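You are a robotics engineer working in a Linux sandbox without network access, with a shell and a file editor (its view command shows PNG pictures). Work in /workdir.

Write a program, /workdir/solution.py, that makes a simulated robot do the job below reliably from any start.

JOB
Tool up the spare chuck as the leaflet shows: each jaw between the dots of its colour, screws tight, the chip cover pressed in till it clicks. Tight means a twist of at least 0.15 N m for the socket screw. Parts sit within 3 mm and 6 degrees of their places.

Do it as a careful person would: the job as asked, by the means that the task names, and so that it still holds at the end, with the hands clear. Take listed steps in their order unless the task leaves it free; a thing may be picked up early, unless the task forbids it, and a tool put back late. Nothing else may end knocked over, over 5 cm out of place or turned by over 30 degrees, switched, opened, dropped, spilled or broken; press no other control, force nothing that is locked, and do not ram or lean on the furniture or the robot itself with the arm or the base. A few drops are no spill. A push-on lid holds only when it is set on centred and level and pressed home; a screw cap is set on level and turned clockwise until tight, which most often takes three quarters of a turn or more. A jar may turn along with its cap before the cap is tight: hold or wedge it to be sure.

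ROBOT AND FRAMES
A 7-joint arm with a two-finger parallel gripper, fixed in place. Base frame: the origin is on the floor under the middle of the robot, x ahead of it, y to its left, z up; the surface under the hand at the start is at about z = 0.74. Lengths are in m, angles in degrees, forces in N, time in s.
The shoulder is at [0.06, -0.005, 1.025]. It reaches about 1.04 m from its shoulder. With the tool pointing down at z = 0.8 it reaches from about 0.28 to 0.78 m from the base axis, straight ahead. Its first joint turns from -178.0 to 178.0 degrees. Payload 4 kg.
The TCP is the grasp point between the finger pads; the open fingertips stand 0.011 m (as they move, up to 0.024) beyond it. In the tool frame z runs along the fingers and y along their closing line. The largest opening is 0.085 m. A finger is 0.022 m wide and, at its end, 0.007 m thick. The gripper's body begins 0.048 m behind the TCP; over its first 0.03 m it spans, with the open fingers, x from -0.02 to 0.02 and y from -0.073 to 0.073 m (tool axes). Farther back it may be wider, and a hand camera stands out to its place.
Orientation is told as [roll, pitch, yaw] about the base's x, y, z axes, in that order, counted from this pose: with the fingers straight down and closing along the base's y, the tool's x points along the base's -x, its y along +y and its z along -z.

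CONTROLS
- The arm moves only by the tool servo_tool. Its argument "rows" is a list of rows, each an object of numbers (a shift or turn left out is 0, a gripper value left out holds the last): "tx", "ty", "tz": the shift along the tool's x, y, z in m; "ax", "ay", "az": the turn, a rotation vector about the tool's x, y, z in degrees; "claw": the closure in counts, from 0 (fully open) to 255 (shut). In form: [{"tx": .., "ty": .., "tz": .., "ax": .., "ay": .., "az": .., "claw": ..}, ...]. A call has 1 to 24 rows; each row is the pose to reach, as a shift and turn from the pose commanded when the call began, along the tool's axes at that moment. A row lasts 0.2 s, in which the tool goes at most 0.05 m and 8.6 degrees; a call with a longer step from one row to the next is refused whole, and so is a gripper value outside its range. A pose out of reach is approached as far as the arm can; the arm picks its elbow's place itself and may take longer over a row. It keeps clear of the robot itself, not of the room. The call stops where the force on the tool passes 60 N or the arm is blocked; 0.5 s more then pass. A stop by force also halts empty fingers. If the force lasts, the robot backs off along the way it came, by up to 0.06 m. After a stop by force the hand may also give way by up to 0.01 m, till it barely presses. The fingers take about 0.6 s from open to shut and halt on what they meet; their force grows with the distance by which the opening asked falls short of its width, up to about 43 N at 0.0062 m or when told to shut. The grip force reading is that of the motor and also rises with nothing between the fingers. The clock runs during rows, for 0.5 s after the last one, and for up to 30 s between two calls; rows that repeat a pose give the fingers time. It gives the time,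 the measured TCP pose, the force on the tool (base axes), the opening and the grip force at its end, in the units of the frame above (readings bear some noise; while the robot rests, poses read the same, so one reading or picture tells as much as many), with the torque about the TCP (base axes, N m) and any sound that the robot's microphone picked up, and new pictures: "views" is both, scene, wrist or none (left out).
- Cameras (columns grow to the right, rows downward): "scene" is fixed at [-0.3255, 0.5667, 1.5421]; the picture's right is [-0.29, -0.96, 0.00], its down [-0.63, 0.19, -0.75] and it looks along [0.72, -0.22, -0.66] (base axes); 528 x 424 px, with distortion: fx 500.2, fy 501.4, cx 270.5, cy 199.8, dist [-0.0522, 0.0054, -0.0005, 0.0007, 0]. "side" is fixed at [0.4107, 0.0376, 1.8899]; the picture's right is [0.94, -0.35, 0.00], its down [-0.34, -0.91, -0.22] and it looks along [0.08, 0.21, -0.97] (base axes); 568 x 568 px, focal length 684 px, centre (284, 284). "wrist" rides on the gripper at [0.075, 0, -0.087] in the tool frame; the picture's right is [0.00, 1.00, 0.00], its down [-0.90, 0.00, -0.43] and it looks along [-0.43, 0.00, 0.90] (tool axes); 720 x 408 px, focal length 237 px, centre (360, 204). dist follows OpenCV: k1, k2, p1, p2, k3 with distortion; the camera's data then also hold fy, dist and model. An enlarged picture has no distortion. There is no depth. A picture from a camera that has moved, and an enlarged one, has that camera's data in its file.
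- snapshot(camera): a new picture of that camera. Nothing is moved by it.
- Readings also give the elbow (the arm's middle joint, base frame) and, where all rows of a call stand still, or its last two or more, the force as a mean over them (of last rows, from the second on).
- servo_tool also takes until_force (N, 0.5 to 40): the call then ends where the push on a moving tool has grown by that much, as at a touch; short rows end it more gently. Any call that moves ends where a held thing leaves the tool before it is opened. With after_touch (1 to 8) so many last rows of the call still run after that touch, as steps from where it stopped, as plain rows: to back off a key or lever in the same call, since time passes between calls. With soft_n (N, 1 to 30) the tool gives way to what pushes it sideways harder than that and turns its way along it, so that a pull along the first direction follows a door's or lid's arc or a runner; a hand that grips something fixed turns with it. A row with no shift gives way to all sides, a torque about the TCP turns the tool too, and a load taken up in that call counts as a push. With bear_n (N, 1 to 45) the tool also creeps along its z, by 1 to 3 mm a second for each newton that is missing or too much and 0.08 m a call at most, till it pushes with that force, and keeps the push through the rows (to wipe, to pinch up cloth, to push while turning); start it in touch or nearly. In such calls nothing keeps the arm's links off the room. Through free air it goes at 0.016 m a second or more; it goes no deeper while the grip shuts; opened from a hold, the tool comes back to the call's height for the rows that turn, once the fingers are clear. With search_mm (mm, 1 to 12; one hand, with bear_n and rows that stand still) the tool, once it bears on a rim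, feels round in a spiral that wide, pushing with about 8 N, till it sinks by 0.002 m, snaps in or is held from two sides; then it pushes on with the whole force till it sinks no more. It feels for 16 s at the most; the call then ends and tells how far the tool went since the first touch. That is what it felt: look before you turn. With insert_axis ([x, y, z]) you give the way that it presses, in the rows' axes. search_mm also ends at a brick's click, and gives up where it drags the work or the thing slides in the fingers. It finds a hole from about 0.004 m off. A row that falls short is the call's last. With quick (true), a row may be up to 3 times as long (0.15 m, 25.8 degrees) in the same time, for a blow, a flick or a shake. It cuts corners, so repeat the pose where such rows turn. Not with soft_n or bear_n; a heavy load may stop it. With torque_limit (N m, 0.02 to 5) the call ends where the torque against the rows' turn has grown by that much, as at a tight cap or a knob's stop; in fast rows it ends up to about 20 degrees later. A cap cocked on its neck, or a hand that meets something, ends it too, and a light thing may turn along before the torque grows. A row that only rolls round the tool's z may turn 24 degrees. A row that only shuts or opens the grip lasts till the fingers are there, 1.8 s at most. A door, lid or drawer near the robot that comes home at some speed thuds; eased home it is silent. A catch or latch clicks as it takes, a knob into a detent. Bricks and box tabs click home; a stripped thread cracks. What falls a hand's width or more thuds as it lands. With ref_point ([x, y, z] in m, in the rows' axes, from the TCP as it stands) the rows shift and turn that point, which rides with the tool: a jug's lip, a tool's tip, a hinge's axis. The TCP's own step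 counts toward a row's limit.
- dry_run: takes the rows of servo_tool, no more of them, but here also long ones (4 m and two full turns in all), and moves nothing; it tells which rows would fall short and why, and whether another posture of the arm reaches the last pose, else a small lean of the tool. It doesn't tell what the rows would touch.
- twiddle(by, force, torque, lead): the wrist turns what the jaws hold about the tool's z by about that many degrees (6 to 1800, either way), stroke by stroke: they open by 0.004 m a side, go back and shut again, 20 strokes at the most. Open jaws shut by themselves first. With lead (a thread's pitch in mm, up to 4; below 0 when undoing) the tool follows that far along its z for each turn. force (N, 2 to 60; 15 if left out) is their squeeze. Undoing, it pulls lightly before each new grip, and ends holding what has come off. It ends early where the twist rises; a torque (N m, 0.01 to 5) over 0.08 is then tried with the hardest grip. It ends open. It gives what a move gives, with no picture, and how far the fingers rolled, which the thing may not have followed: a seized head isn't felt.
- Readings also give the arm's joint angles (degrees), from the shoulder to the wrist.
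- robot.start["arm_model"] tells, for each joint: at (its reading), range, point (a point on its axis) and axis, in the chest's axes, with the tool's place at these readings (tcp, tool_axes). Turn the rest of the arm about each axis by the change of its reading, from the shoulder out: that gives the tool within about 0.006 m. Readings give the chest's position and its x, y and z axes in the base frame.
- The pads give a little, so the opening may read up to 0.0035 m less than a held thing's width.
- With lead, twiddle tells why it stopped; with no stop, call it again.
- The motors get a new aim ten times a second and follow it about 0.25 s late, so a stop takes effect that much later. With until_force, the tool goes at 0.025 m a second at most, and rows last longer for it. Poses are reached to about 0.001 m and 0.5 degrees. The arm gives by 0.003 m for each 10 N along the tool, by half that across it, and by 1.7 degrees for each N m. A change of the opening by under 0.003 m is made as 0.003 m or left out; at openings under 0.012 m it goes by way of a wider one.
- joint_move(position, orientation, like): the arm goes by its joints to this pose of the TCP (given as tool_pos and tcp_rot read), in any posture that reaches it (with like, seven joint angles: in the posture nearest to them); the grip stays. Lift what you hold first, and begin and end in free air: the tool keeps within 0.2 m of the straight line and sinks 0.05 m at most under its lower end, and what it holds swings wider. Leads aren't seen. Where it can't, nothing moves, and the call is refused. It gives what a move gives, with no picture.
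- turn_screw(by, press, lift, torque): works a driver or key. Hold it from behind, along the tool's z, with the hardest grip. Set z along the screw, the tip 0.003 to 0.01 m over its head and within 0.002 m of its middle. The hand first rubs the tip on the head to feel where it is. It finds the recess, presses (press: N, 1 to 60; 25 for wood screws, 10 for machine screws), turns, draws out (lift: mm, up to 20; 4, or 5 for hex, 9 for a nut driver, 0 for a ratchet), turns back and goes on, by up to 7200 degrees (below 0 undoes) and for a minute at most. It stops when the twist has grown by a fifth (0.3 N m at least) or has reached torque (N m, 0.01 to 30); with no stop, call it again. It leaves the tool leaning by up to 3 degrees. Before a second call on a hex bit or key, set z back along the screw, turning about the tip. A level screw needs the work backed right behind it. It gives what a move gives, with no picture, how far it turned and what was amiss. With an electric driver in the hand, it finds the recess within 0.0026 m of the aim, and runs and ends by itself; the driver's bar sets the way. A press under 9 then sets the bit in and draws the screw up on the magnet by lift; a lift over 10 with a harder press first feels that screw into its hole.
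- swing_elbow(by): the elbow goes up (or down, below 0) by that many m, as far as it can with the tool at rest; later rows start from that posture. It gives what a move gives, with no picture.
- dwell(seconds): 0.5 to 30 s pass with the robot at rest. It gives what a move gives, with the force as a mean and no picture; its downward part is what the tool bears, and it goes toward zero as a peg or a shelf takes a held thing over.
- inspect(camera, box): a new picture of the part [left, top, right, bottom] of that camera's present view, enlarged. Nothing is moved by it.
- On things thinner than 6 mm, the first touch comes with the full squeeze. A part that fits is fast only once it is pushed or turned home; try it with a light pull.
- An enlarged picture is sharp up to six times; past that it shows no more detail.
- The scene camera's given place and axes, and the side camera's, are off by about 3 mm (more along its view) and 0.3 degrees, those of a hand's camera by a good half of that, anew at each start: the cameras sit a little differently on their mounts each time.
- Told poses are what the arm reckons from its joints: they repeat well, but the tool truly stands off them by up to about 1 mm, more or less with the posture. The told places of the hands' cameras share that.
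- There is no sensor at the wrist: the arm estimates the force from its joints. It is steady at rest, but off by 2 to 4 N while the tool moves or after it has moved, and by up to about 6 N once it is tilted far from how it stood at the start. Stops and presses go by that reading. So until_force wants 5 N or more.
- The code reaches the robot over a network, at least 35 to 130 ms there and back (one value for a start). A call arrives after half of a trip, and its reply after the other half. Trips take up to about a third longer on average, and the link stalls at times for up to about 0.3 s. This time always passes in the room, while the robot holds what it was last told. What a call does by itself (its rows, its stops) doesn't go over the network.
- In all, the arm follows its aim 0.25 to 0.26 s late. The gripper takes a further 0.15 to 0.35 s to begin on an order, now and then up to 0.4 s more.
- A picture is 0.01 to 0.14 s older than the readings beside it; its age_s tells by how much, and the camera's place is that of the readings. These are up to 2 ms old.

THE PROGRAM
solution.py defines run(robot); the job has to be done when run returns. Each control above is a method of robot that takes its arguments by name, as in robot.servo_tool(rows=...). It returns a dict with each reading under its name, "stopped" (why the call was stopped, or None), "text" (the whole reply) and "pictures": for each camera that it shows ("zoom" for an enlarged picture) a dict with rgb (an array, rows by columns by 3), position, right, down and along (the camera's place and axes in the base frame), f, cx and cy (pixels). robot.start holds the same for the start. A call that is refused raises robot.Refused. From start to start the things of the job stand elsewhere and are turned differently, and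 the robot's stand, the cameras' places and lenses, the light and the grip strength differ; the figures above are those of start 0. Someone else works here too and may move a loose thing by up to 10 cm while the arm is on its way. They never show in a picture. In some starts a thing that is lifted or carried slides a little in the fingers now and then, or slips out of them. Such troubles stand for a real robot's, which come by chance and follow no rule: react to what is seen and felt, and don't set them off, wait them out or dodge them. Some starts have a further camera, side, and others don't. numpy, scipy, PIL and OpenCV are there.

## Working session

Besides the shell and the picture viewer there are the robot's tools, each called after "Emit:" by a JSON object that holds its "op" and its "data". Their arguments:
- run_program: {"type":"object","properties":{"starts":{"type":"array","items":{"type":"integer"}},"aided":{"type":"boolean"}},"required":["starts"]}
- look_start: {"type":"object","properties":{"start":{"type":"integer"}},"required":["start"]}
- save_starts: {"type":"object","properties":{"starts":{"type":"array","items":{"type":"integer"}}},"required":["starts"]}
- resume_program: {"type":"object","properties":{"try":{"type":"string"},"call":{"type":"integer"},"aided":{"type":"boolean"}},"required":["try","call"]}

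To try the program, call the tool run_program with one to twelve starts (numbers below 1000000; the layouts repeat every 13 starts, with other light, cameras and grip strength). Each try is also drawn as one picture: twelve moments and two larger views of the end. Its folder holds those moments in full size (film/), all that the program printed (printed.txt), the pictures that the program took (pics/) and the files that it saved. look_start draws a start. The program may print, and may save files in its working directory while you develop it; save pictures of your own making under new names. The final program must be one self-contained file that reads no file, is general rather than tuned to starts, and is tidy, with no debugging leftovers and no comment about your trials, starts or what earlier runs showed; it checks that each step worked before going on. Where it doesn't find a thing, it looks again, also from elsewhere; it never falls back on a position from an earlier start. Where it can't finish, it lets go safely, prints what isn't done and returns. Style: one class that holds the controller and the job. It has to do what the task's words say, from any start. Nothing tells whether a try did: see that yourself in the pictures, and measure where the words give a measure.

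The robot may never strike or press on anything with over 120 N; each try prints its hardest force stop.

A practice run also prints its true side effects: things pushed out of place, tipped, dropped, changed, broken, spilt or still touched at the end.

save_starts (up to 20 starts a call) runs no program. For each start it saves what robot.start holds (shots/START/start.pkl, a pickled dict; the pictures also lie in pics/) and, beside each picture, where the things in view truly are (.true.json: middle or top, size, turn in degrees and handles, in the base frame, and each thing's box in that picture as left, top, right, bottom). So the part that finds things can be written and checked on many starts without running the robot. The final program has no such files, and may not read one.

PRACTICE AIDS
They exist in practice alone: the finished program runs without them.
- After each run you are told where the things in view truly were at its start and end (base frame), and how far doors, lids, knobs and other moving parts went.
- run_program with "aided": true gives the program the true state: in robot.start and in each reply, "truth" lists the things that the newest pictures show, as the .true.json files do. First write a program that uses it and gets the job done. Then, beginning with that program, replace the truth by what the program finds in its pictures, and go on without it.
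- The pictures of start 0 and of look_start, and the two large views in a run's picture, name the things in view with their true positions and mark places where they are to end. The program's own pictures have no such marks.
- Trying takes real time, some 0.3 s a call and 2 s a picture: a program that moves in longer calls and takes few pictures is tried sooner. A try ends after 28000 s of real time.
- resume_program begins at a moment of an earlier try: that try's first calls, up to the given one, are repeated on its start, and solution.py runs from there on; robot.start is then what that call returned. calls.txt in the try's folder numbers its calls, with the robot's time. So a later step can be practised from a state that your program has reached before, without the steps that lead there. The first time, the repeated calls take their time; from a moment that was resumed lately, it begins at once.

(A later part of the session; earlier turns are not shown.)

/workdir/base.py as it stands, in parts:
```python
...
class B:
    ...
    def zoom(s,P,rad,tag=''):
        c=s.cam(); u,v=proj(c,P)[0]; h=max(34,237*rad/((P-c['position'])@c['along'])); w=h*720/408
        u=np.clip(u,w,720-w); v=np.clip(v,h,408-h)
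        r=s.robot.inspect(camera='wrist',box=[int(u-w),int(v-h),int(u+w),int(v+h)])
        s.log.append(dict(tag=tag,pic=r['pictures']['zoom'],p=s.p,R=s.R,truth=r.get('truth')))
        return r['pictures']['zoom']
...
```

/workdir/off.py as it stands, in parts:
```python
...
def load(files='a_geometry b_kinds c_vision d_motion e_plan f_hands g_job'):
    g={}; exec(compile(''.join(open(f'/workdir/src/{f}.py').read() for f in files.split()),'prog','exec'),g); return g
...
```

Emit:
{"op": "resume_program", "data": {"try": "052_start3059", "call": 196, "aided": false}}

```text
start 3059: the program ran to its end; ended at 545 s after 149 calls; force stops 0; side effects: none; picture: runs/056_start3059/film.png
truly, at the start (base frame, m): jaw key middle [0.333, 0.072, 0.748], turned -44.0 degrees; top jaw middle [0.456, -0.055, 0.758], turned -34.0 degrees; stop post middle [0.347, -0.147, 0.765], turned 144.0 degrees; jaw key middle [0.396, -0.046, 0.748], turned 6.0 degrees; top jaw middle [0.426, 0.032, 0.758], turned -1.0 degrees; stop post middle [0.351, -0.462, 0.765], turned 127.0 degrees; jaw key middle [0.561, 0.141, 0.748], turned 160.0 degrees; top jaw middle [0.616, 0.143, 0.758], turned 26.0 degrees; stop post middle [0.431, -0.566, 0.765], turned 37.0 degrees; socket screw middle [0.423, -0.35, 0.762], turned -92.0 degrees; socket screw middle [0.421, -0.402, 0.762], turned -92.0 degrees; socket screw middle [0.419, -0.454, 0.762], turned -92.0 degrees; chip cover middle [0.586, 0.029, 0.755], turned -43.0 degrees; t-handle hex key middle [0.606, -0.356, 0.803], turned -76.0 degrees; hex key holder middle [0.606, -0.356, 0.76], turned -76.0 degrees; chuck parts holder middle [0.451, -0.403, 0.75], turned -92.0 degrees
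truly, at the end (base frame, m): jaw key middle [0.49, -0.165, 0.821], turned -60.0 degrees; top jaw middle [0.563, -0.2, 0.838], turned 0.0 degrees; stop post middle [0.347, -0.147, 0.765], turned 144.0 degrees; jaw key middle [0.55, -0.2, 0.821], turned 0.0 degrees; top jaw middle [0.484, -0.154, 0.838], turned 120.0 degrees; stop post middle [0.351, -0.462, 0.765], turned 127.0 degrees; jaw key middle [0.49, -0.235, 0.821], turned 60.0 degrees; top jaw middle [0.483, -0.246, 0.838], turned -120.0 degrees; stop post middle [0.431, -0.566, 0.765], turned 37.0 degrees; socket screw middle [0.576, -0.2, 0.829], turned 133.0 degrees; socket screw middle [0.421, -0.402, 0.762], turned -92.0 degrees; socket screw middle [0.419, -0.454, 0.762], turned -92.0 degrees; chip cover middle [0.51, -0.2, 0.817], turned -72.0 degrees; t-handle hex key middle [0.606, -0.356, 0.803], turned -76.0 degrees; hex key holder middle [0.606, -0.356, 0.76], turned -76.0 degrees; leaflet middle [0.787, -0.256, 0.873], turned -95.0 degrees
^^^^^^^^^^^^^^^^^^^^^^^^^^^^^^^^^^^^^
  File "solution.py", line 1742, in picture
    pickle.dump(dict(n=view.n, pic=small, tool=self.tool, opening=self.reply["opening"], mount=self.mount, truth=self.robot.truth,
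    ~~~~~~~~~~~^^^^^^^^^^^^^^^^^^^^^^^^^^^^^^^^^^^^^^^^^^^^^^^^^^^^^^^^^^^^^^^^^^^^^^^^^^^^^^^^^^^^^^^^^^^^^^^^^^^^^^^^^^^^^^^^^^^
                     who=[fr.name for fr in traceback.extract_stack() if fr.name != "outer"][-6:-1], state=self.state()), f)
                     ^^^^^^^^^^^^^^^^^^^^^^^^^^^^^^^^^^^^^^^^^^^^^^^^^^^^^^^^^^^^^^^^^^^^^^^^^^^^^^^^^^^^^^^^^^^^^^^^^^^^^^^
_pickle.PicklingError: Can't pickle <function spy at 0x7f8d5a808860>: import of module '<run_path>' failed
```

```bash
cd /workdir; python3 tw4.py all 056
```

```text
056_start3059 red 0 ripple 0.00 min 0.00 g 26.8 T 0.04 [13.1 13.1 13.1 13.1]
056_start3059 red 1 ripple 0.00 min 0.00 g 26.8 T 0.04 [13.1 13.1 13.1 13.1]
056_start3059 red 2 ripple 0.47 min 0.00 g 26.8 T 0.03 [12.  11.8 11.5 11.8]
056_start3059 red 3 ripple 1.40 min 1.40 g 26.9 T 0.21 [13.3 12.9 11.9 12.3]
```

```bash
cd /workdir && python3 build.py final && awk 'length>120' solution.py | wc -l && rm -rf src_057 && cp -r src src_057; sed -n '/def work_head/,/def tighten/p' solution.py
```

```text
1674 lines
0
    def work_head(self, grip, *moves):
        """One call round a screw's head. A move is an angle to turn to, or "open" or "shut" for the fingers."""
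        angles, claws = [], {}
        for move in moves:
            if move in ("open", "shut"):
                claws[len(angles)] = claw(HEAD_ROOM if move == "open" else 0)
                angles.append(grip.angle)
            else:
                angles += list(np.linspace(grip.angle, move, int(abs(move - grip.angle) / 20) + 2)[1:])
                grip.angle = move
        poses = [grip.axis @ pose(grip.height * MM * UP, yaw=angle) @ grip.hand for angle in angles]
        if self.send(poses, claws, self.commanded, quick=True)["stopped"] and self.reply["opening"] > 0.005:
            raise RuntimeError("turning was stopped: " + self.reply["stopped"])
        return np.array([self.reply["ft_torque"][2], self.reply["opening"], self.reply["grip_force"]])

    def twist(self, grip, height, stagger):
        """The twist that a screw stands at least, from the mean readings of several strokes.

        The arm reads the torque only roughly. But a head that stays put, so that its corners force
        the fingers apart, also stands their squeeze times the length of one of its flats.
        """
        self.work_head(grip, "open")
        grip.height, strokes = height, []
        for _ in range(6):
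            idle = self.work_head(grip, "open", SWING)[0]
            stroke = [self.work_head(grip, "shut", 45 + stagger - SWING)]
            stroke += [self.work_head(grip, rest + stagger - SWING) for rest in (30, 15, 0)]
            if self.reply["opening"] < 0.005:  # the fingers have slid off the head
                return 0.0
            strokes.append(np.array(stroke) - (idle, 0, 0))
        torques, openings, squeezes = np.mean(strokes, 0).T
        return max(torques.max(), squeezes.mean() * HEAD_FLAT if np.ptp(openings) > 0.8 * MM else 0)

    def tighten(self, screw):
```

Emit:
{"op": "run_program", "data": {"starts": [900,901,902,903,904,905,906,907,908,909,910,911], "aided": false}}

```text
start 900: the program ran to its end; ended at 1241 s after 696 calls; force stops 0; side effects: none; picture: runs/057_start900/film.png
truly, at the start (base frame, m): jaw key middle [0.506, 0.49, 0.748], turned 124.0 degrees; top jaw middle [0.282, 0.429, 0.758], turned 65.0 degrees; stop post middle [0.687, -0.012, 0.765], turned 11.0 degrees; jaw key middle [0.334, 0.458, 0.748], turned 116.0 degrees; top jaw middle [0.27, 0.502, 0.758], turned 39.0 degrees; stop post middle [0.578, 0.046, 0.765], turned -7.0 degrees; jaw key middle [0.323, 0.307, 0.748], turned -28.0 degrees; top jaw middle [0.199, 0.543, 0.758], turned -102.0 degrees; stop post middle [0.595, -0.033, 0.765], turned 122.0 degrees; socket screw middle [0.449, 0.189, 0.745], turned 82.0 degrees; socket screw middle [0.607, 0.112, 0.762], turned -51.0 degrees; socket screw middle [0.64, 0.071, 0.762], turned -51.0 degrees; chip cover middle [0.436, 0.528, 0.755], turned -46.0 degrees
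truly, at the end (base frame, m): jaw key middle [0.512, 0.322, 0.821], turned 105.0 degrees; top jaw middle [0.54, 0.398, 0.838], turned 45.0 degrees; stop post middle [0.56, 0.345, 0.823], turned 42.0 degrees; jaw key middle [0.464, 0.371, 0.821], turned 165.0 degrees; top jaw middle [0.451, 0.374, 0.838], turned 165.0 degrees; stop post middle [0.46, 0.318, 0.823], turned 23.0 degrees; jaw key middle [0.531, 0.389, 0.821], turned -135.0 degrees; top jaw middle [0.516, 0.309, 0.838], turned -75.0 degrees; stop post middle [0.487, 0.419, 0.823], turned 167.0 degrees; socket screw middle [0.519, 0.297, 0.829], turned 171.0 degrees; socket screw middle [0.438, 0.378, 0.829], turned 30.0 degrees; socket screw middle [0.549, 0.407, 0.829], turned 102.0 degrees; chip cover middle [0.502, 0.361, 0.817], turned -61.0 degrees; t-handle hex key middle [0.73, 0.323, 0.803], turned -43.0 degrees; chuck parts holder middle [0.63, 0.131, 0.75], turned -51.0 degrees; hex key holder middle [0.73, 0.323, 0.76], turned -43.0 degrees
jaw (blue): it slipped out of the fingers
screw (red): it slipped out of the fingers
The chuck is tooled up.

start 901: the program ran to its end; ended at 909 s after 474 calls; force stops 0; side effects: none; picture: runs/057_start901/film.png
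truly, at the start (base frame, m): jaw key middle [0.333, 0.072, 0.748], turned -44.0 degrees; top jaw middle [0.456, -0.055, 0.758], turned -34.0 degrees; stop post middle [0.347, -0.147, 0.765], turned 144.0 degrees; jaw key middle [0.396, -0.046, 0.748], turned 6.0 degrees; top jaw middle [0.426, 0.032, 0.758], turned -1.0 degrees; stop post middle [0.351, -0.462, 0.765], turned 127.0 degrees; jaw key middle [0.561, 0.141, 0.748], turned 160.0 degrees; top jaw middle [0.616, 0.143, 0.758], turned 26.0 degrees; stop post middle [0.431, -0.566, 0.765], turned 37.0 degrees; socket screw middle [0.423, -0.35, 0.762], turned -92.0 degrees; socket screw middle [0.421, -0.402, 0.762], turned -92.0 degrees; socket screw middle [0.419, -0.454, 0.762], turned -92.0 degrees; chip cover middle [0.586, 0.029, 0.755], turned -43.0 degrees; t-handle hex key middle [0.606, -0.356, 0.803], turned -76.0 degrees
truly, at the end (base frame, m): jaw key middle [0.49, -0.165, 0.821], turned -60.0 degrees; top jaw middle [0.563, -0.2, 0.838], turned 0.0 degrees; stop post middle [0.54, -0.148, 0.823], turned 157.0 degrees; jaw key middle [0.55, -0.2, 0.821], turned 0.0 degrees; top jaw middle [0.483, -0.154, 0.838], turned 120.0 degrees; stop post middle [0.54, -0.252, 0.823], turned 158.0 degrees; jaw key middle [0.49, -0.235, 0.821], turned 60.0 degrees; top jaw middle [0.484, -0.246, 0.838], turned -120.0 degrees; stop post middle [0.45, -0.2, 0.823], turned 67.0 degrees; socket screw middle [0.477, -0.257, 0.829], turned 156.0 degrees; socket screw middle [0.576, -0.2, 0.829], turned 157.0 degrees; socket screw middle [0.477, -0.143, 0.829], turned 173.0 degrees; chip cover middle [0.51, -0.2, 0.817], turned -74.0 degrees; t-handle hex key middle [0.606, -0.356, 0.803], turned -76.0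 degrees; hex key holder middle [0.606, -0.356, 0.76], turned -76.0 degrees; leaflet middle [0.787, -0.256, 0.873], turned -95.0 degrees
The chuck is tooled up.

start 902: the program ran to its end; ended at 1237 s after 665 calls; force stops 0; side effects: none; picture: runs/057_start902/film.png
truly, at the start (base frame, m): jaw key middle [0.567, 0.568, 0.748], turned 2.0 degrees; top jaw middle [0.498, 0.47, 0.758], turned 47.0 degrees; stop post middle [0.491, 0.4, 0.765], turned -156.0 degrees; jaw key middle [0.576, 0.442, 0.748], turned 63.0 degrees; top jaw middle [0.358, 0.294, 0.758], turned -102.0 degrees; stop post middle [0.684, 0.334, 0.765], turned -52.0 degrees; jaw key middle [0.329, 0.369, 0.748], turned 137.0 degrees; top jaw middle [0.374, 0.623, 0.758], turned 83.0 degrees; stop post middle [0.7, 0.256, 0.765], turned -131.0 degrees; socket screw middle [0.59, 0.083, 0.745], turned 153.0 degrees; socket screw middle [0.696, 0.023, 0.762], turned -56.0 degrees; socket screw middle [0.725, -0.02, 0.762], turned -56.0 degrees; chip cover middle [0.39, 0.419, 0.755], turned 179.0 degrees; t-handle hex key middle [0.779, 0.197, 0.803], turned -72.0 degrees
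truly, at the end (base frame, m): jaw key middle [0.534, 0.3, 0.821], turned -15.0 degrees; top jaw middle [0.61, 0.327, 0.838], turned 45.0 degrees; stop post middle [0.631, 0.274, 0.823], turned -171.0 degrees; jaw key middle [0.583, 0.251, 0.821], turned 105.0 degrees; top jaw middle [0.521, 0.303, 0.838], turned 165.0 degrees; stop post middle [0.557, 0.348, 0.823], turned -40.0 degrees; jaw key middle [0.601, 0.318, 0.821], turned 45.0 degrees; top jaw middle [0.587, 0.239, 0.838], turned -74.0 degrees; stop post middle [0.53, 0.247, 0.823], turned -136.0 degrees; socket screw middle [0.509, 0.307, 0.829], turned 88.0 degrees; socket screw middle [0.59, 0.226, 0.829], turned -146.0 degrees; socket screw middle [0.619, 0.336, 0.829], turned -128.0 degrees; chip cover middle [0.573, 0.29, 0.817], turned 148.0 degrees; t-handle hex key middle [0.779, 0.197, 0.803], turned -72.0 degrees; hex key holder middle [0.779, 0.197, 0.76], turned -72.0 degrees; leaflet middle [0.795, 0.532, 0.873], turned -47.0 degrees
jaw (yellow): it slipped out of the fingers
screw (blue): it slipped out of the fingers
stop post (yellow): it slipped out of the fingers
The chuck is tooled up.

start 903: the program ran to its end; ended at 1046 s after 553 calls; force stops 0; side effects: none; picture: runs/057_start903/film.png
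truly, at the start (base frame, m): jaw key middle [0.603, 0.22, 0.748], turned 135.0 degrees; top jaw middle [0.463, -0.041, 0.758], turned 30.0 degrees; stop post middle [0.603, -0.33, 0.748], turned 165.0 degrees; jaw key middle [0.326, 0.077, 0.748], turned -90.0 degrees; top jaw middle [0.398, 0.048, 0.758], turned -26.0 degrees; stop post middle [0.352, -0.499, 0.765], turned 70.0 degrees; jaw key middle [0.343, -0.211, 0.748], turned 87.0 degrees; top jaw middle [0.516, 0.142, 0.758], turned -128.0 degrees; stop post middle [0.607, -0.616, 0.765], turned -114.0 degrees; socket screw middle [0.419, -0.303, 0.745], turned 121.0 degrees; socket screw middle [0.425, -0.448, 0.762], turned -88.0 degrees; socket screw middle [0.426, -0.5, 0.762], turned -88.0 degrees; chip cover middle [0.555, -0.064, 0.755], turned -93.0 degrees; leaflet middle [0.785, -0.106, 0.873], turned -78.0 degrees
truly, at the end (base frame, m): top jaw middle [0.563, -0.2, 0.838], turned 0.0 degrees; stop post middle [0.45, -0.2, 0.823], turned -145.0 degrees; jaw key middle [0.49, -0.165, 0.821], turned 120.0 degrees; top jaw middle [0.483, -0.154, 0.838], turned 120.0 degrees; stop post middle [0.54, -0.252, 0.823], turned 99.0 degrees; jaw key middle [0.55, -0.2, 0.821], turned 0.0 degrees; top jaw middle [0.483, -0.246, 0.838], turned -120.0 degrees; stop post middle [0.54, -0.148, 0.823], turned -113.0 degrees; socket screw middle [0.477, -0.143, 0.829], turned -35.0 degrees; socket screw middle [0.576, -0.2, 0.829], turned 177.0 degrees; socket screw middle [0.477, -0.257, 0.829], turned 179.0 degrees; chip cover middle [0.51, -0.2, 0.817], turned -104.0 degrees; t-handle hex key middle [0.629, -0.454, 0.803], turned -93.0 degrees; hex key holder middle [0.629, -0.455, 0.76], turned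 -93.0 degrees; leaflet middle [0.785, -0.106, 0.873], turned -78.0 degrees; chuck parts holder middle [0.454, -0.447, 0.75], turned -88.0 degrees
jaw (blue): it is no longer where it was
jaw (blue): it slipped out of the fingers
jaw (blue): it slipped out of the fingers
The chuck is tooled up.

start 904: the program ran to its end; ended at 997 s after 557 calls; force stops 0; side effects: none; picture: runs/057_start904/film.png
truly, at the start (base frame, m): jaw key middle [0.32, 0.24, 0.748], turned -131.0 degrees; top jaw middle [0.623, 0.397, 0.758], turned 6.0 degrees; stop post middle [0.594, 0.006, 0.765], turned 166.0 degrees; jaw key middle [0.503, 0.493, 0.748], turned 86.0 degrees; top jaw middle [0.478, 0.342, 0.758], turned -149.0 degrees; stop post middle [0.873, 0.184, 0.765], turned 17.0 degrees; jaw key middle [0.408, 0.408, 0.748], turned -9.0 degrees; top jaw middle [0.39, 0.466, 0.758], turned 66.0 degrees; stop post middle [0.566, 0.067, 0.765], turned -120.0 degrees; socket screw middle [0.511, 0.066, 0.745], turned -121.0 degrees; socket screw middle [0.687, -0.091, 0.762], turned -40.0 degrees; socket screw middle [0.727, -0.124, 0.762], turned -40.0 degrees; chip cover middle [0.56, 0.439, 0.755], turned -22.0 degrees
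truly, at the end (base frame, m): jaw key middle [0.672, 0.247, 0.821], turned -135.0 degrees; top jaw middle [0.681, 0.257, 0.838], turned 45.0 degrees; stop post middle [0.628, 0.277, 0.823], turned -162.0 degrees; jaw key middle [0.654, 0.181, 0.821], turned 105.0 degrees; top jaw middle [0.592, 0.233, 0.838], turned 165.0 degrees; stop post middle [0.601, 0.177, 0.823], turned 31.0 degrees; jaw key middle [0.605, 0.23, 0.821], turned -15.0 degrees; top jaw middle [0.657, 0.168, 0.838], turned -74.0 degrees; stop post middle [0.702, 0.204, 0.823], turned -105.0 degrees; socket screw middle [0.58, 0.236, 0.829], turned 30.0 degrees; socket screw middle [0.661, 0.155, 0.829], turned -113.0 degrees; socket screw middle [0.69, 0.266, 0.829], turned -114.0 degrees; chip cover middle [0.643, 0.219, 0.817], turned -52.0 degrees; t-handle hex key middle [0.891, 0.059, 0.803], turned -53.0 degrees; chuck parts holder middle [0.706, -0.068, 0.75], turned -40.0 degrees; hex key holder middle [0.891, 0.059, 0.76], turned -53.0 degrees
The chuck is tooled up.

start 905: the program ran to its end; ended at 1058 s after 541 calls; force stops 0; side effects: none; picture: runs/057_start905/film.png
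truly, at the start (base frame, m): jaw key middle [0.663, -0.09, 0.748], turned 62.0 degrees; top jaw middle [0.587, -0.005, 0.758], turned 27.0 degrees; stop post middle [0.483, -0.439, 0.765], turned -172.0 degrees; jaw key middle [0.731, -0.107, 0.748], turned 82.0 degrees; top jaw middle [0.667, 0.001, 0.758], turned -6.0 degrees; stop post middle [0.496, -0.533, 0.765], turned 114.0 degrees; jaw key middle [0.798, -0.145, 0.748], turned 124.0 degrees; top jaw middle [0.724, 0.085, 0.758], turned -157.0 degrees; stop post middle [0.526, -0.177, 0.765], turned 173.0 degrees; socket screw middle [0.513, -0.352, 0.745], turned 176.0 degrees; socket screw middle [0.572, -0.453, 0.762], turned -91.0 degrees; socket screw middle [0.572, -0.505, 0.762], turned -91.0 degrees; chip cover middle [0.624, 0.078, 0.755], turned -61.0 degrees
truly, at the end (base frame, m): jaw key middle [0.64, -0.165, 0.821], turned 120.0 degrees; top jaw middle [0.713, -0.2, 0.838], turned 0.0 degrees; stop post middle [0.69, -0.252, 0.823], turned -130.0 degrees; jaw key middle [0.7, -0.2, 0.821], turned 0.0 degrees; top jaw middle [0.634, -0.154, 0.838], turned 119.0 degrees; stop post middle [0.69, -0.148, 0.823], turned 155.0 degrees; jaw key middle [0.64, -0.235, 0.821], turned 60.0 degrees; top jaw middle [0.634, -0.246, 0.838], turned -120.0 degrees; stop post middle [0.6, -0.2, 0.823], turned 170.0 degrees; socket screw middle [0.627, -0.143, 0.829], turned -21.0 degrees; socket screw middle [0.726, -0.2, 0.829], turned 160.0 degrees; socket screw middle [0.627, -0.257, 0.829], turned -136.0 degrees; chip cover middle [0.66, -0.2, 0.817], turned -79.0 degrees; t-handle hex key middle [0.737, -0.359, 0.803], turned -122.0 degrees; hex key holder middle [0.737, -0.359, 0.76], turned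 -122.0 degrees; chuck parts holder middle [0.602, -0.454, 0.75], turned -91.0 degrees
jaw (red): it slipped out of the fingers
jaw (blue): it slipped out of the fingers
jaw (blue): it slipped out of the fingers
The chuck is tooled up.

start 906: the program ran to its end; ended at 1155 s after 597 calls; force stops 0; side effects: none; picture: runs/057_start906/film.png
truly, at the start (base frame, m): jaw key middle [0.481, 0.083, 0.748], turned -168.0 degrees; top jaw middle [0.463, 0.379, 0.758], turned 53.0 degrees; stop post middle [0.542, 0.047, 0.765], turned -176.0 degrees; jaw key middle [0.442, 0.252, 0.748], turned 78.0 degrees; top jaw middle [0.297, 0.375, 0.758], turned 51.0 degrees; stop post middle [0.583, 0.135, 0.765], turned 32.0 degrees; jaw key middle [0.365, 0.258, 0.748], turned 143.0 degrees; top jaw middle [0.345, 0.639, 0.758], turned -168.0 degrees; stop post middle [0.655, 0.173, 0.765], turned 51.0 degrees; socket screw middle [0.655, 0.063, 0.762], turned -35.0 degrees; socket screw middle [0.697, 0.034, 0.762], turned -35.0 degrees; socket screw middle [0.74, 0.004, 0.762], turned -35.0 degrees; chip cover middle [0.372, 0.468, 0.755], turned -131.0 degrees
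truly, at the end (base frame, m): jaw key middle [0.601, 0.318, 0.821], turned -135.0 degrees; top jaw middle [0.61, 0.327, 0.838], turned 45.0 degrees; stop post middle [0.557, 0.348, 0.823], turned -144.0 degrees; jaw key middle [0.534, 0.3, 0.821], turned -15.0 degrees; top jaw middle [0.522, 0.304, 0.838], turned 165.0 degrees; stop post middle [0.53, 0.247, 0.823], turned 47.0 degrees; jaw key middle [0.583, 0.251, 0.821], turned 105.0 degrees; top jaw middle [0.586, 0.239, 0.838], turned -75.0 degrees; stop post middle [0.631, 0.274, 0.823], turned 66.0 degrees; socket screw middle [0.619, 0.337, 0.829], turned -170.0 degrees; socket screw middle [0.59, 0.226, 0.829], turned -123.0 degrees; socket screw middle [0.509, 0.307, 0.829], turned -95.0 degrees; chip cover middle [0.573, 0.29, 0.817], turned -166.0 degrees; t-handle hex key middle [0.754, 0.204, 0.803], turned -32.0 degrees; hex key holder middle [0.754, 0.204, 0.76], turned -32.0 degrees; leaflet middle [0.758, 0.551, 0.873], turned -51.0 degrees
jaw (red): it slipped out of the fingers
jaw (red): it slipped out of the fingers
jaw (yellow): it slipped out of the fingers
The chuck is tooled up.

start 907: the program ran to its end; ended at 931 s after 497 calls; force stops 0; side effects: none; picture: runs/057_start907/film.png
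truly, at the start (base frame, m): jaw key middle [0.558, 0.025, 0.748], turned 45.0 degrees; top jaw middle [0.516, 0.245, 0.758], turned 48.0 degrees; stop post middle [0.716, -0.104, 0.765], turned 92.0 degrees; jaw key middle [0.319, 0.289, 0.748], turned 149.0 degrees; top jaw middle [0.405, 0.314, 0.758], turned -147.0 degrees; stop post middle [0.664, 0.104, 0.765], turned -94.0 degrees; jaw key middle [0.526, 0.352, 0.748], turned -163.0 degrees; top jaw middle [0.423, 0.571, 0.758], turned -35.0 degrees; stop post middle [0.601, 0.009, 0.765], turned -133.0 degrees; socket screw middle [0.526, 0.122, 0.745], turned -178.0 degrees; socket screw middle [0.743, -0.035, 0.762], turned -45.0 degrees; socket screw middle [0.779, -0.072, 0.762], turned -45.0 degrees; chip cover middle [0.511, 0.408, 0.755], turned -52.0 degrees
truly, at the end (base frame, m): jaw key middle [0.605, 0.23, 0.821], turned -15.0 degrees; top jaw middle [0.681, 0.257, 0.838], turned 45.0 degrees; stop post middle [0.628, 0.277, 0.823], turned 123.0 degrees; jaw key middle [0.672, 0.247, 0.821], turned 45.0 degrees; top jaw middle [0.592, 0.233, 0.838], turned 165.0 degrees; stop post middle [0.601, 0.177, 0.823], turned -92.0 degrees; jaw key middle [0.654, 0.181, 0.821], turned 106.0 degrees; top jaw middle [0.657, 0.168, 0.838], turned -74.0 degrees; stop post middle [0.701, 0.204, 0.823], turned -118.0 degrees; socket screw middle [0.58, 0.236, 0.829], turned 23.0 degrees; socket screw middle [0.69, 0.266, 0.829], turned -142.0 degrees; socket screw middle [0.661, 0.155, 0.829], turned -111.0 degrees; chip cover middle [0.643, 0.219, 0.817], turned -81.0 degrees; t-handle hex key middle [0.835, 0.181, 0.803], turned -16.0 degrees; hex key holder middle [0.835, 0.181, 0.76], turned -16.0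 degrees; chuck parts holder middle [0.764, -0.014, 0.75], turned -45.0 degrees
The chuck is tooled up.

start 908: the program ran to its end; ended at 950 s after 495 calls; force stops 0; side effects: none; picture: runs/057_start908/film.png
truly, at the start (base frame, m): jaw key middle [0.424, 0.304, 0.748], turned 61.0 degrees; top jaw middle [0.419, 0.423, 0.758], turned 62.0 degrees; stop post middle [0.543, 0.476, 0.765], turned 150.0 degrees; jaw key middle [0.594, 0.453, 0.748], turned -68.0 degrees; top jaw middle [0.369, 0.496, 0.758], turned -146.0 degrees; stop post middle [0.557, 0.459, 0.748], turned 170.0 degrees; jaw key middle [0.33, 0.291, 0.748], turned 51.0 degrees; top jaw middle [0.26, 0.49, 0.758], turned 70.0 degrees; stop post middle [0.404, 0.235, 0.765], turned -172.0 degrees; socket screw middle [0.46, 0.14, 0.745], turned 127.0 degrees; socket screw middle [0.621, 0.082, 0.762], turned -46.0 degrees; socket screw middle [0.657, 0.045, 0.762], turned -46.0 degrees; chip cover middle [0.519, 0.562, 0.755], turned -53.0 degrees
truly, at the end (base frame, m): jaw key middle [0.499, 0.336, 0.821], turned -15.0 degrees; top jaw middle [0.575, 0.363, 0.838], turned 45.0 degrees; stop post middle [0.522, 0.383, 0.823], turned 151.0 degrees; jaw key middle [0.548, 0.287, 0.821], turned -75.0 degrees; top jaw middle [0.486, 0.339, 0.838], turned 165.0 degrees; stop post middle [0.495, 0.283, 0.823], turned -123.0 degrees; jaw key middle [0.566, 0.353, 0.821], turned 45.0 degrees; top jaw middle [0.551, 0.274, 0.838], turned -75.0 degrees; stop post middle [0.596, 0.31, 0.823], turned -173.0 degrees; socket screw middle [0.474, 0.342, 0.829], turned 36.0 degrees; socket screw middle [0.555, 0.261, 0.829], turned -143.0 degrees; socket screw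 middle [0.584, 0.372, 0.829], turned -142.0 degrees; chip cover middle [0.537, 0.325, 0.817], turned -66.0 degrees; t-handle hex key middle [0.736, 0.252, 0.803], turned -66.0 degrees; hex key holder middle [0.736, 0.252, 0.76], turned -66.0 degrees; leaflet middle [0.779, 0.511, 0.873], turned -46.0 degrees
The chuck is tooled up.

start 909: the program ran to its end; ended at 993 s after 560 calls; force stops 0; side effects: none; picture: runs/057_start909/film.png
truly, at the start (base frame, m): jaw key middle [0.287, 0.375, 0.748], turned -135.0 degrees; top jaw middle [0.396, 0.212, 0.758], turned 74.0 degrees; stop post middle [0.501, -0.022, 0.765], turned 61.0 degrees; jaw key middle [0.509, 0.035, 0.748], turned -75.0 degrees; top jaw middle [0.559, 0.351, 0.758], turned 77.0 degrees; stop post middle [0.729, 0.038, 0.765], turned 61.0 degrees; jaw key middle [0.26, 0.229, 0.748], turned -89.0 degrees; top jaw middle [0.351, 0.296, 0.758], turned -95.0 degrees; stop post middle [0.863, -0.164, 0.765], turned 42.0 degrees; socket screw middle [0.75, 0.083, 0.745], turned 43.0 degrees; socket screw middle [0.697, -0.099, 0.762], turned -46.0 degrees; socket screw middle [0.733, -0.136, 0.762], turned -46.0 degrees; chip cover middle [0.526, 0.274, 0.755], turned -48.0 degrees
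truly, at the end (base frame, m): jaw key middle [0.618, 0.145, 0.821], turned 105.0 degrees; top jaw middle [0.646, 0.221, 0.838], turned 46.0 degrees; stop post middle [0.593, 0.242, 0.823], turned 89.0 degrees; jaw key middle [0.636, 0.212, 0.821], turned -135.0 degrees; top jaw middle [0.557, 0.197, 0.838], turned 166.0 degrees; stop post middle [0.666, 0.168, 0.823], turned 75.0 degrees; jaw key middle [0.569, 0.194, 0.821], turned 165.0 degrees; top jaw middle [0.622, 0.133, 0.838], turned -74.0 degrees; stop post middle [0.566, 0.141, 0.823], turned 87.0 degrees; socket screw middle [0.544, 0.201, 0.829], turned 29.0 degrees; socket screw middle [0.655, 0.231, 0.829], turned -134.0 degrees; socket screw middle [0.625, 0.12, 0.829], turned -135.0 degrees; chip cover middle [0.608, 0.184, 0.817], turned -48.0 degrees; t-handle hex key middle [0.864, 0.04, 0.803], turned -34.0 degrees; hex key holder middle [0.864, 0.04, 0.76], turned -34.0 degrees; leaflet middle [0.795, 0.435, 0.873], turned -48.0 degrees
The chuck is tooled up.

start 910: the program ran to its end; ended at 963 s after 512 calls; force stops 0; side effects: none; picture: runs/057_start910/film.png
truly, at the start (base frame, m): jaw key middle [0.259, 0.334, 0.748], turned 35.0 degrees; top jaw middle [0.32, 0.439, 0.758], turned 67.0 degrees; stop post middle [0.772, 0.071, 0.765], turned -73.0 degrees; jaw key middle [0.532, 0.49, 0.748], turned 172.0 degrees; top jaw middle [0.337, 0.628, 0.758], turned 34.0 degrees; stop post middle [0.51, 0.042, 0.765], turned 150.0 degrees; jaw key middle [0.319, 0.309, 0.748], turned 139.0 degrees; top jaw middle [0.288, 0.73, 0.758], turned 172.0 degrees; stop post middle [0.622, -0.013, 0.765], turned -53.0 degrees; socket screw middle [0.395, 0.216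, 0.745], turned 88.0 degrees; socket screw middle [0.484, 0.232, 0.745], turned -83.0 degrees; socket screw middle [0.626, 0.057, 0.762], turned -45.0 degrees; chip cover middle [0.443, 0.562, 0.755], turned -66.0 degrees
truly, at the end (base frame, m): jaw key middle [0.531, 0.389, 0.821], turned -135.0 degrees; top jaw middle [0.54, 0.398, 0.838], turned 45.0 degrees; stop post middle [0.46, 0.318, 0.823], turned -44.0 degrees; jaw key middle [0.463, 0.371, 0.821], turned 165.0 degrees; top jaw middle [0.451, 0.374, 0.838], turned 165.0 degrees; stop post middle [0.487, 0.419, 0.823], turned -163.0 degrees; jaw key middle [0.513, 0.322, 0.821], turned 105.0 degrees; top jaw middle [0.516, 0.309, 0.838], turned -75.0 degrees; stop post middle [0.56, 0.345, 0.823], turned -24.0 degrees; socket screw middle [0.519, 0.297, 0.829], turned 159.0 degrees; socket screw middle [0.438, 0.378, 0.829], turned 52.0 degrees; socket screw middle [0.549, 0.407, 0.829], turned -142.0 degrees; chip cover middle [0.502, 0.361, 0.817], turned -81.0 degrees; t-handle hex key middle [0.698, 0.268, 0.803], turned -26.0 degrees; hex key holder middle [0.698, 0.268, 0.76], turned -26.0 degrees; leaflet middle [0.631, 0.598, 0.873], turned -42.0 degrees
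The chuck is tooled up.

start 911: the program ran to its end; ended at 936 s after 503 calls; force stops 0; side effects: none; picture: runs/057_start911/film.png
truly, at the start (base frame, m): jaw key middle [0.322, -0.184, 0.748], turned 43.0 degrees; top jaw middle [0.525, -0.038, 0.758], turned -11.0 degrees; stop post middle [0.603, -0.196, 0.765], turned -23.0 degrees; jaw key middle [0.534, 0.192, 0.748], turned -49.0 degrees; top jaw middle [0.441, -0.055, 0.758], turned -13.0 degrees; stop post middle [0.336, -0.51, 0.765], turned -102.0 degrees; jaw key middle [0.724, -0.001, 0.748], turned -108.0 degrees; top jaw middle [0.587, 0.063, 0.758], turned 83.0 degrees; stop post middle [0.311, -0.303, 0.765], turned -164.0 degrees; socket screw middle [0.464, -0.384, 0.745], turned 74.0 degrees; socket screw middle [0.414, -0.527, 0.762], turned -94.0 degrees; socket screw middle [0.41, -0.579, 0.762], turned -94.0 degrees; chip cover middle [0.607, -0.116, 0.755], turned -99.0 degrees
truly, at the end (base frame, m): jaw key middle [0.55, -0.25, 0.821], turned 0.0 degrees; top jaw middle [0.563, -0.25, 0.838], turned 0.0 degrees; stop post middle [0.45, -0.25, 0.823], turned -39.0 degrees; jaw key middle [0.49, -0.285, 0.821], turned -120.0 degrees; top jaw middle [0.484, -0.204, 0.838], turned 120.0 degrees; stop post middle [0.54, -0.198, 0.823], turned -55.0 degrees; jaw key middle [0.49, -0.215, 0.821], turned -60.0 degrees; top jaw middle [0.483, -0.296, 0.838], turned -120.0 degrees; stop post middle [0.54, -0.302, 0.823], turned -150.0 degrees; socket screw middle [0.477, -0.193, 0.829], turned -27.0 degrees; socket screw middle [0.477, -0.307, 0.829], turned 176.0 degrees; socket screw middle [0.576, -0.25, 0.829], turned 147.0 degrees; chip cover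 middle [0.51, -0.25, 0.817], turned -113.0 degrees; t-handle hex key middle [0.598, -0.421, 0.803], turned -82.0 degrees; hex key holder middle [0.598, -0.421, 0.76], turned -82.0 degrees; leaflet middle [0.81, -0.343, 0.873], turned -78.0 degrees
The chuck is tooled up.
```

View /workdir/runs/057_start903/film.png

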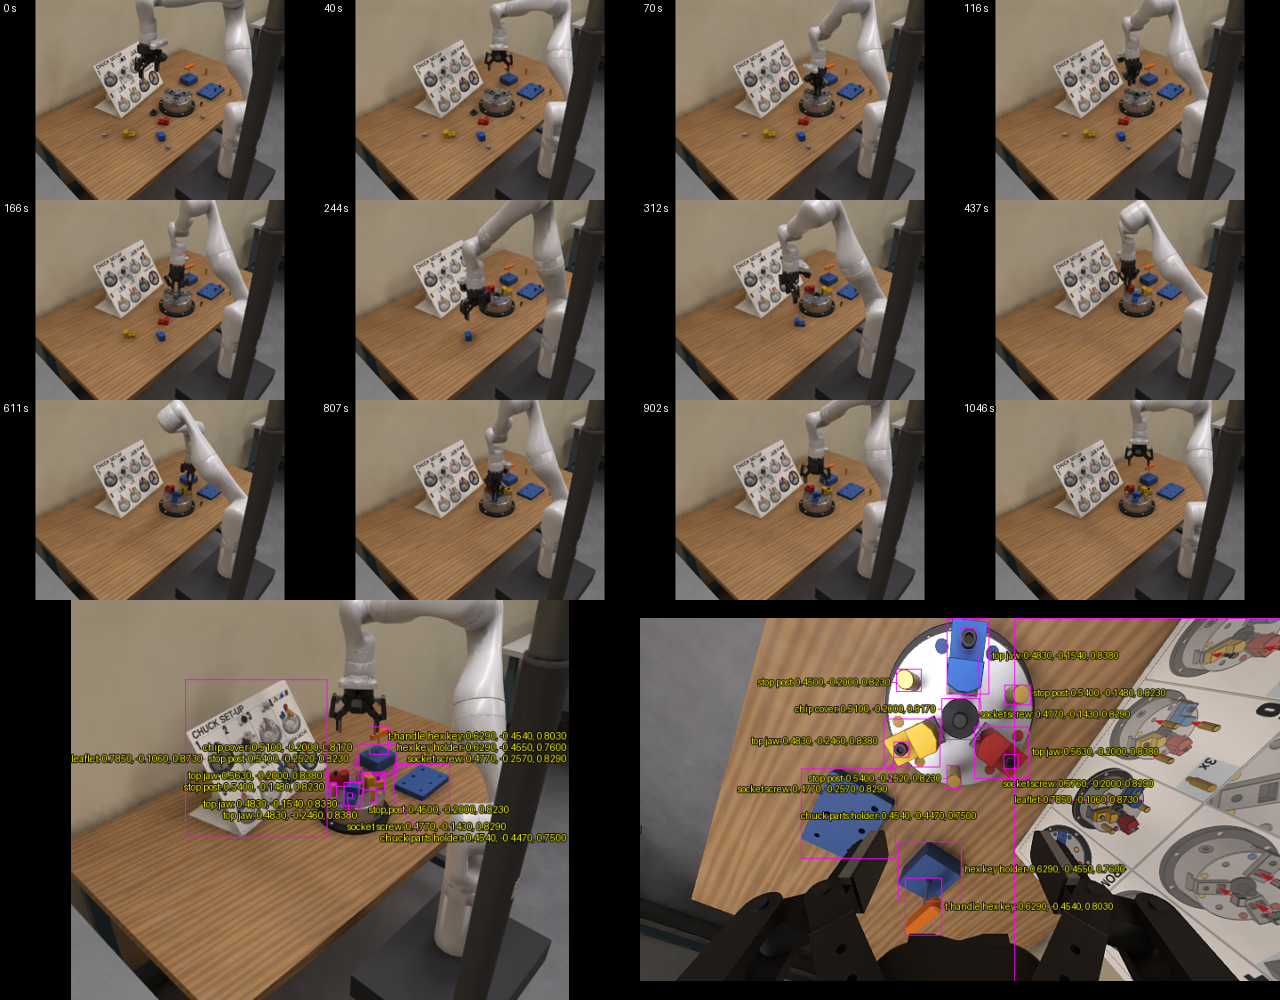

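```bash
cd /workdir; python3 - <<'EOF'
import cv2,numpy as np,glob,json,os
fs=sorted(glob.glob('/workdir/runs/057_start903/pics/*zoom.png'))
sel=[]
for f in fs:
    j=json.load(open(f[:-4]+'.json')); p=np.array(j['position'])
    n=int(os.path.basename(f).split('_')[0])
    if 100<n<260 and np.hypot(p[0]-.51,p[1]+.2)<.16: sel.append((n,f))
print([n for n,_ in sel])
ims=[]
for n,f in sel[:30]:
    im=cv2.resize(cv2.imread(f),(300,170)); cv2.putText(im,str(n),(4,16),0,.55,(0,255,0),2); ims.append(im)
while len(ims)%5: ims.append(ims[0]*0)
cv2.imwrite('/workdir/pics/x.jpg',np.vstack([np.hstack(ims[i:i+5]) for i in range(0,len(ims),5)]))
EOF
```

```text
[110, 111, 120, 133, 134, 142, 154, 155, 163, 176, 177, 185, 239, 255, 256]
```

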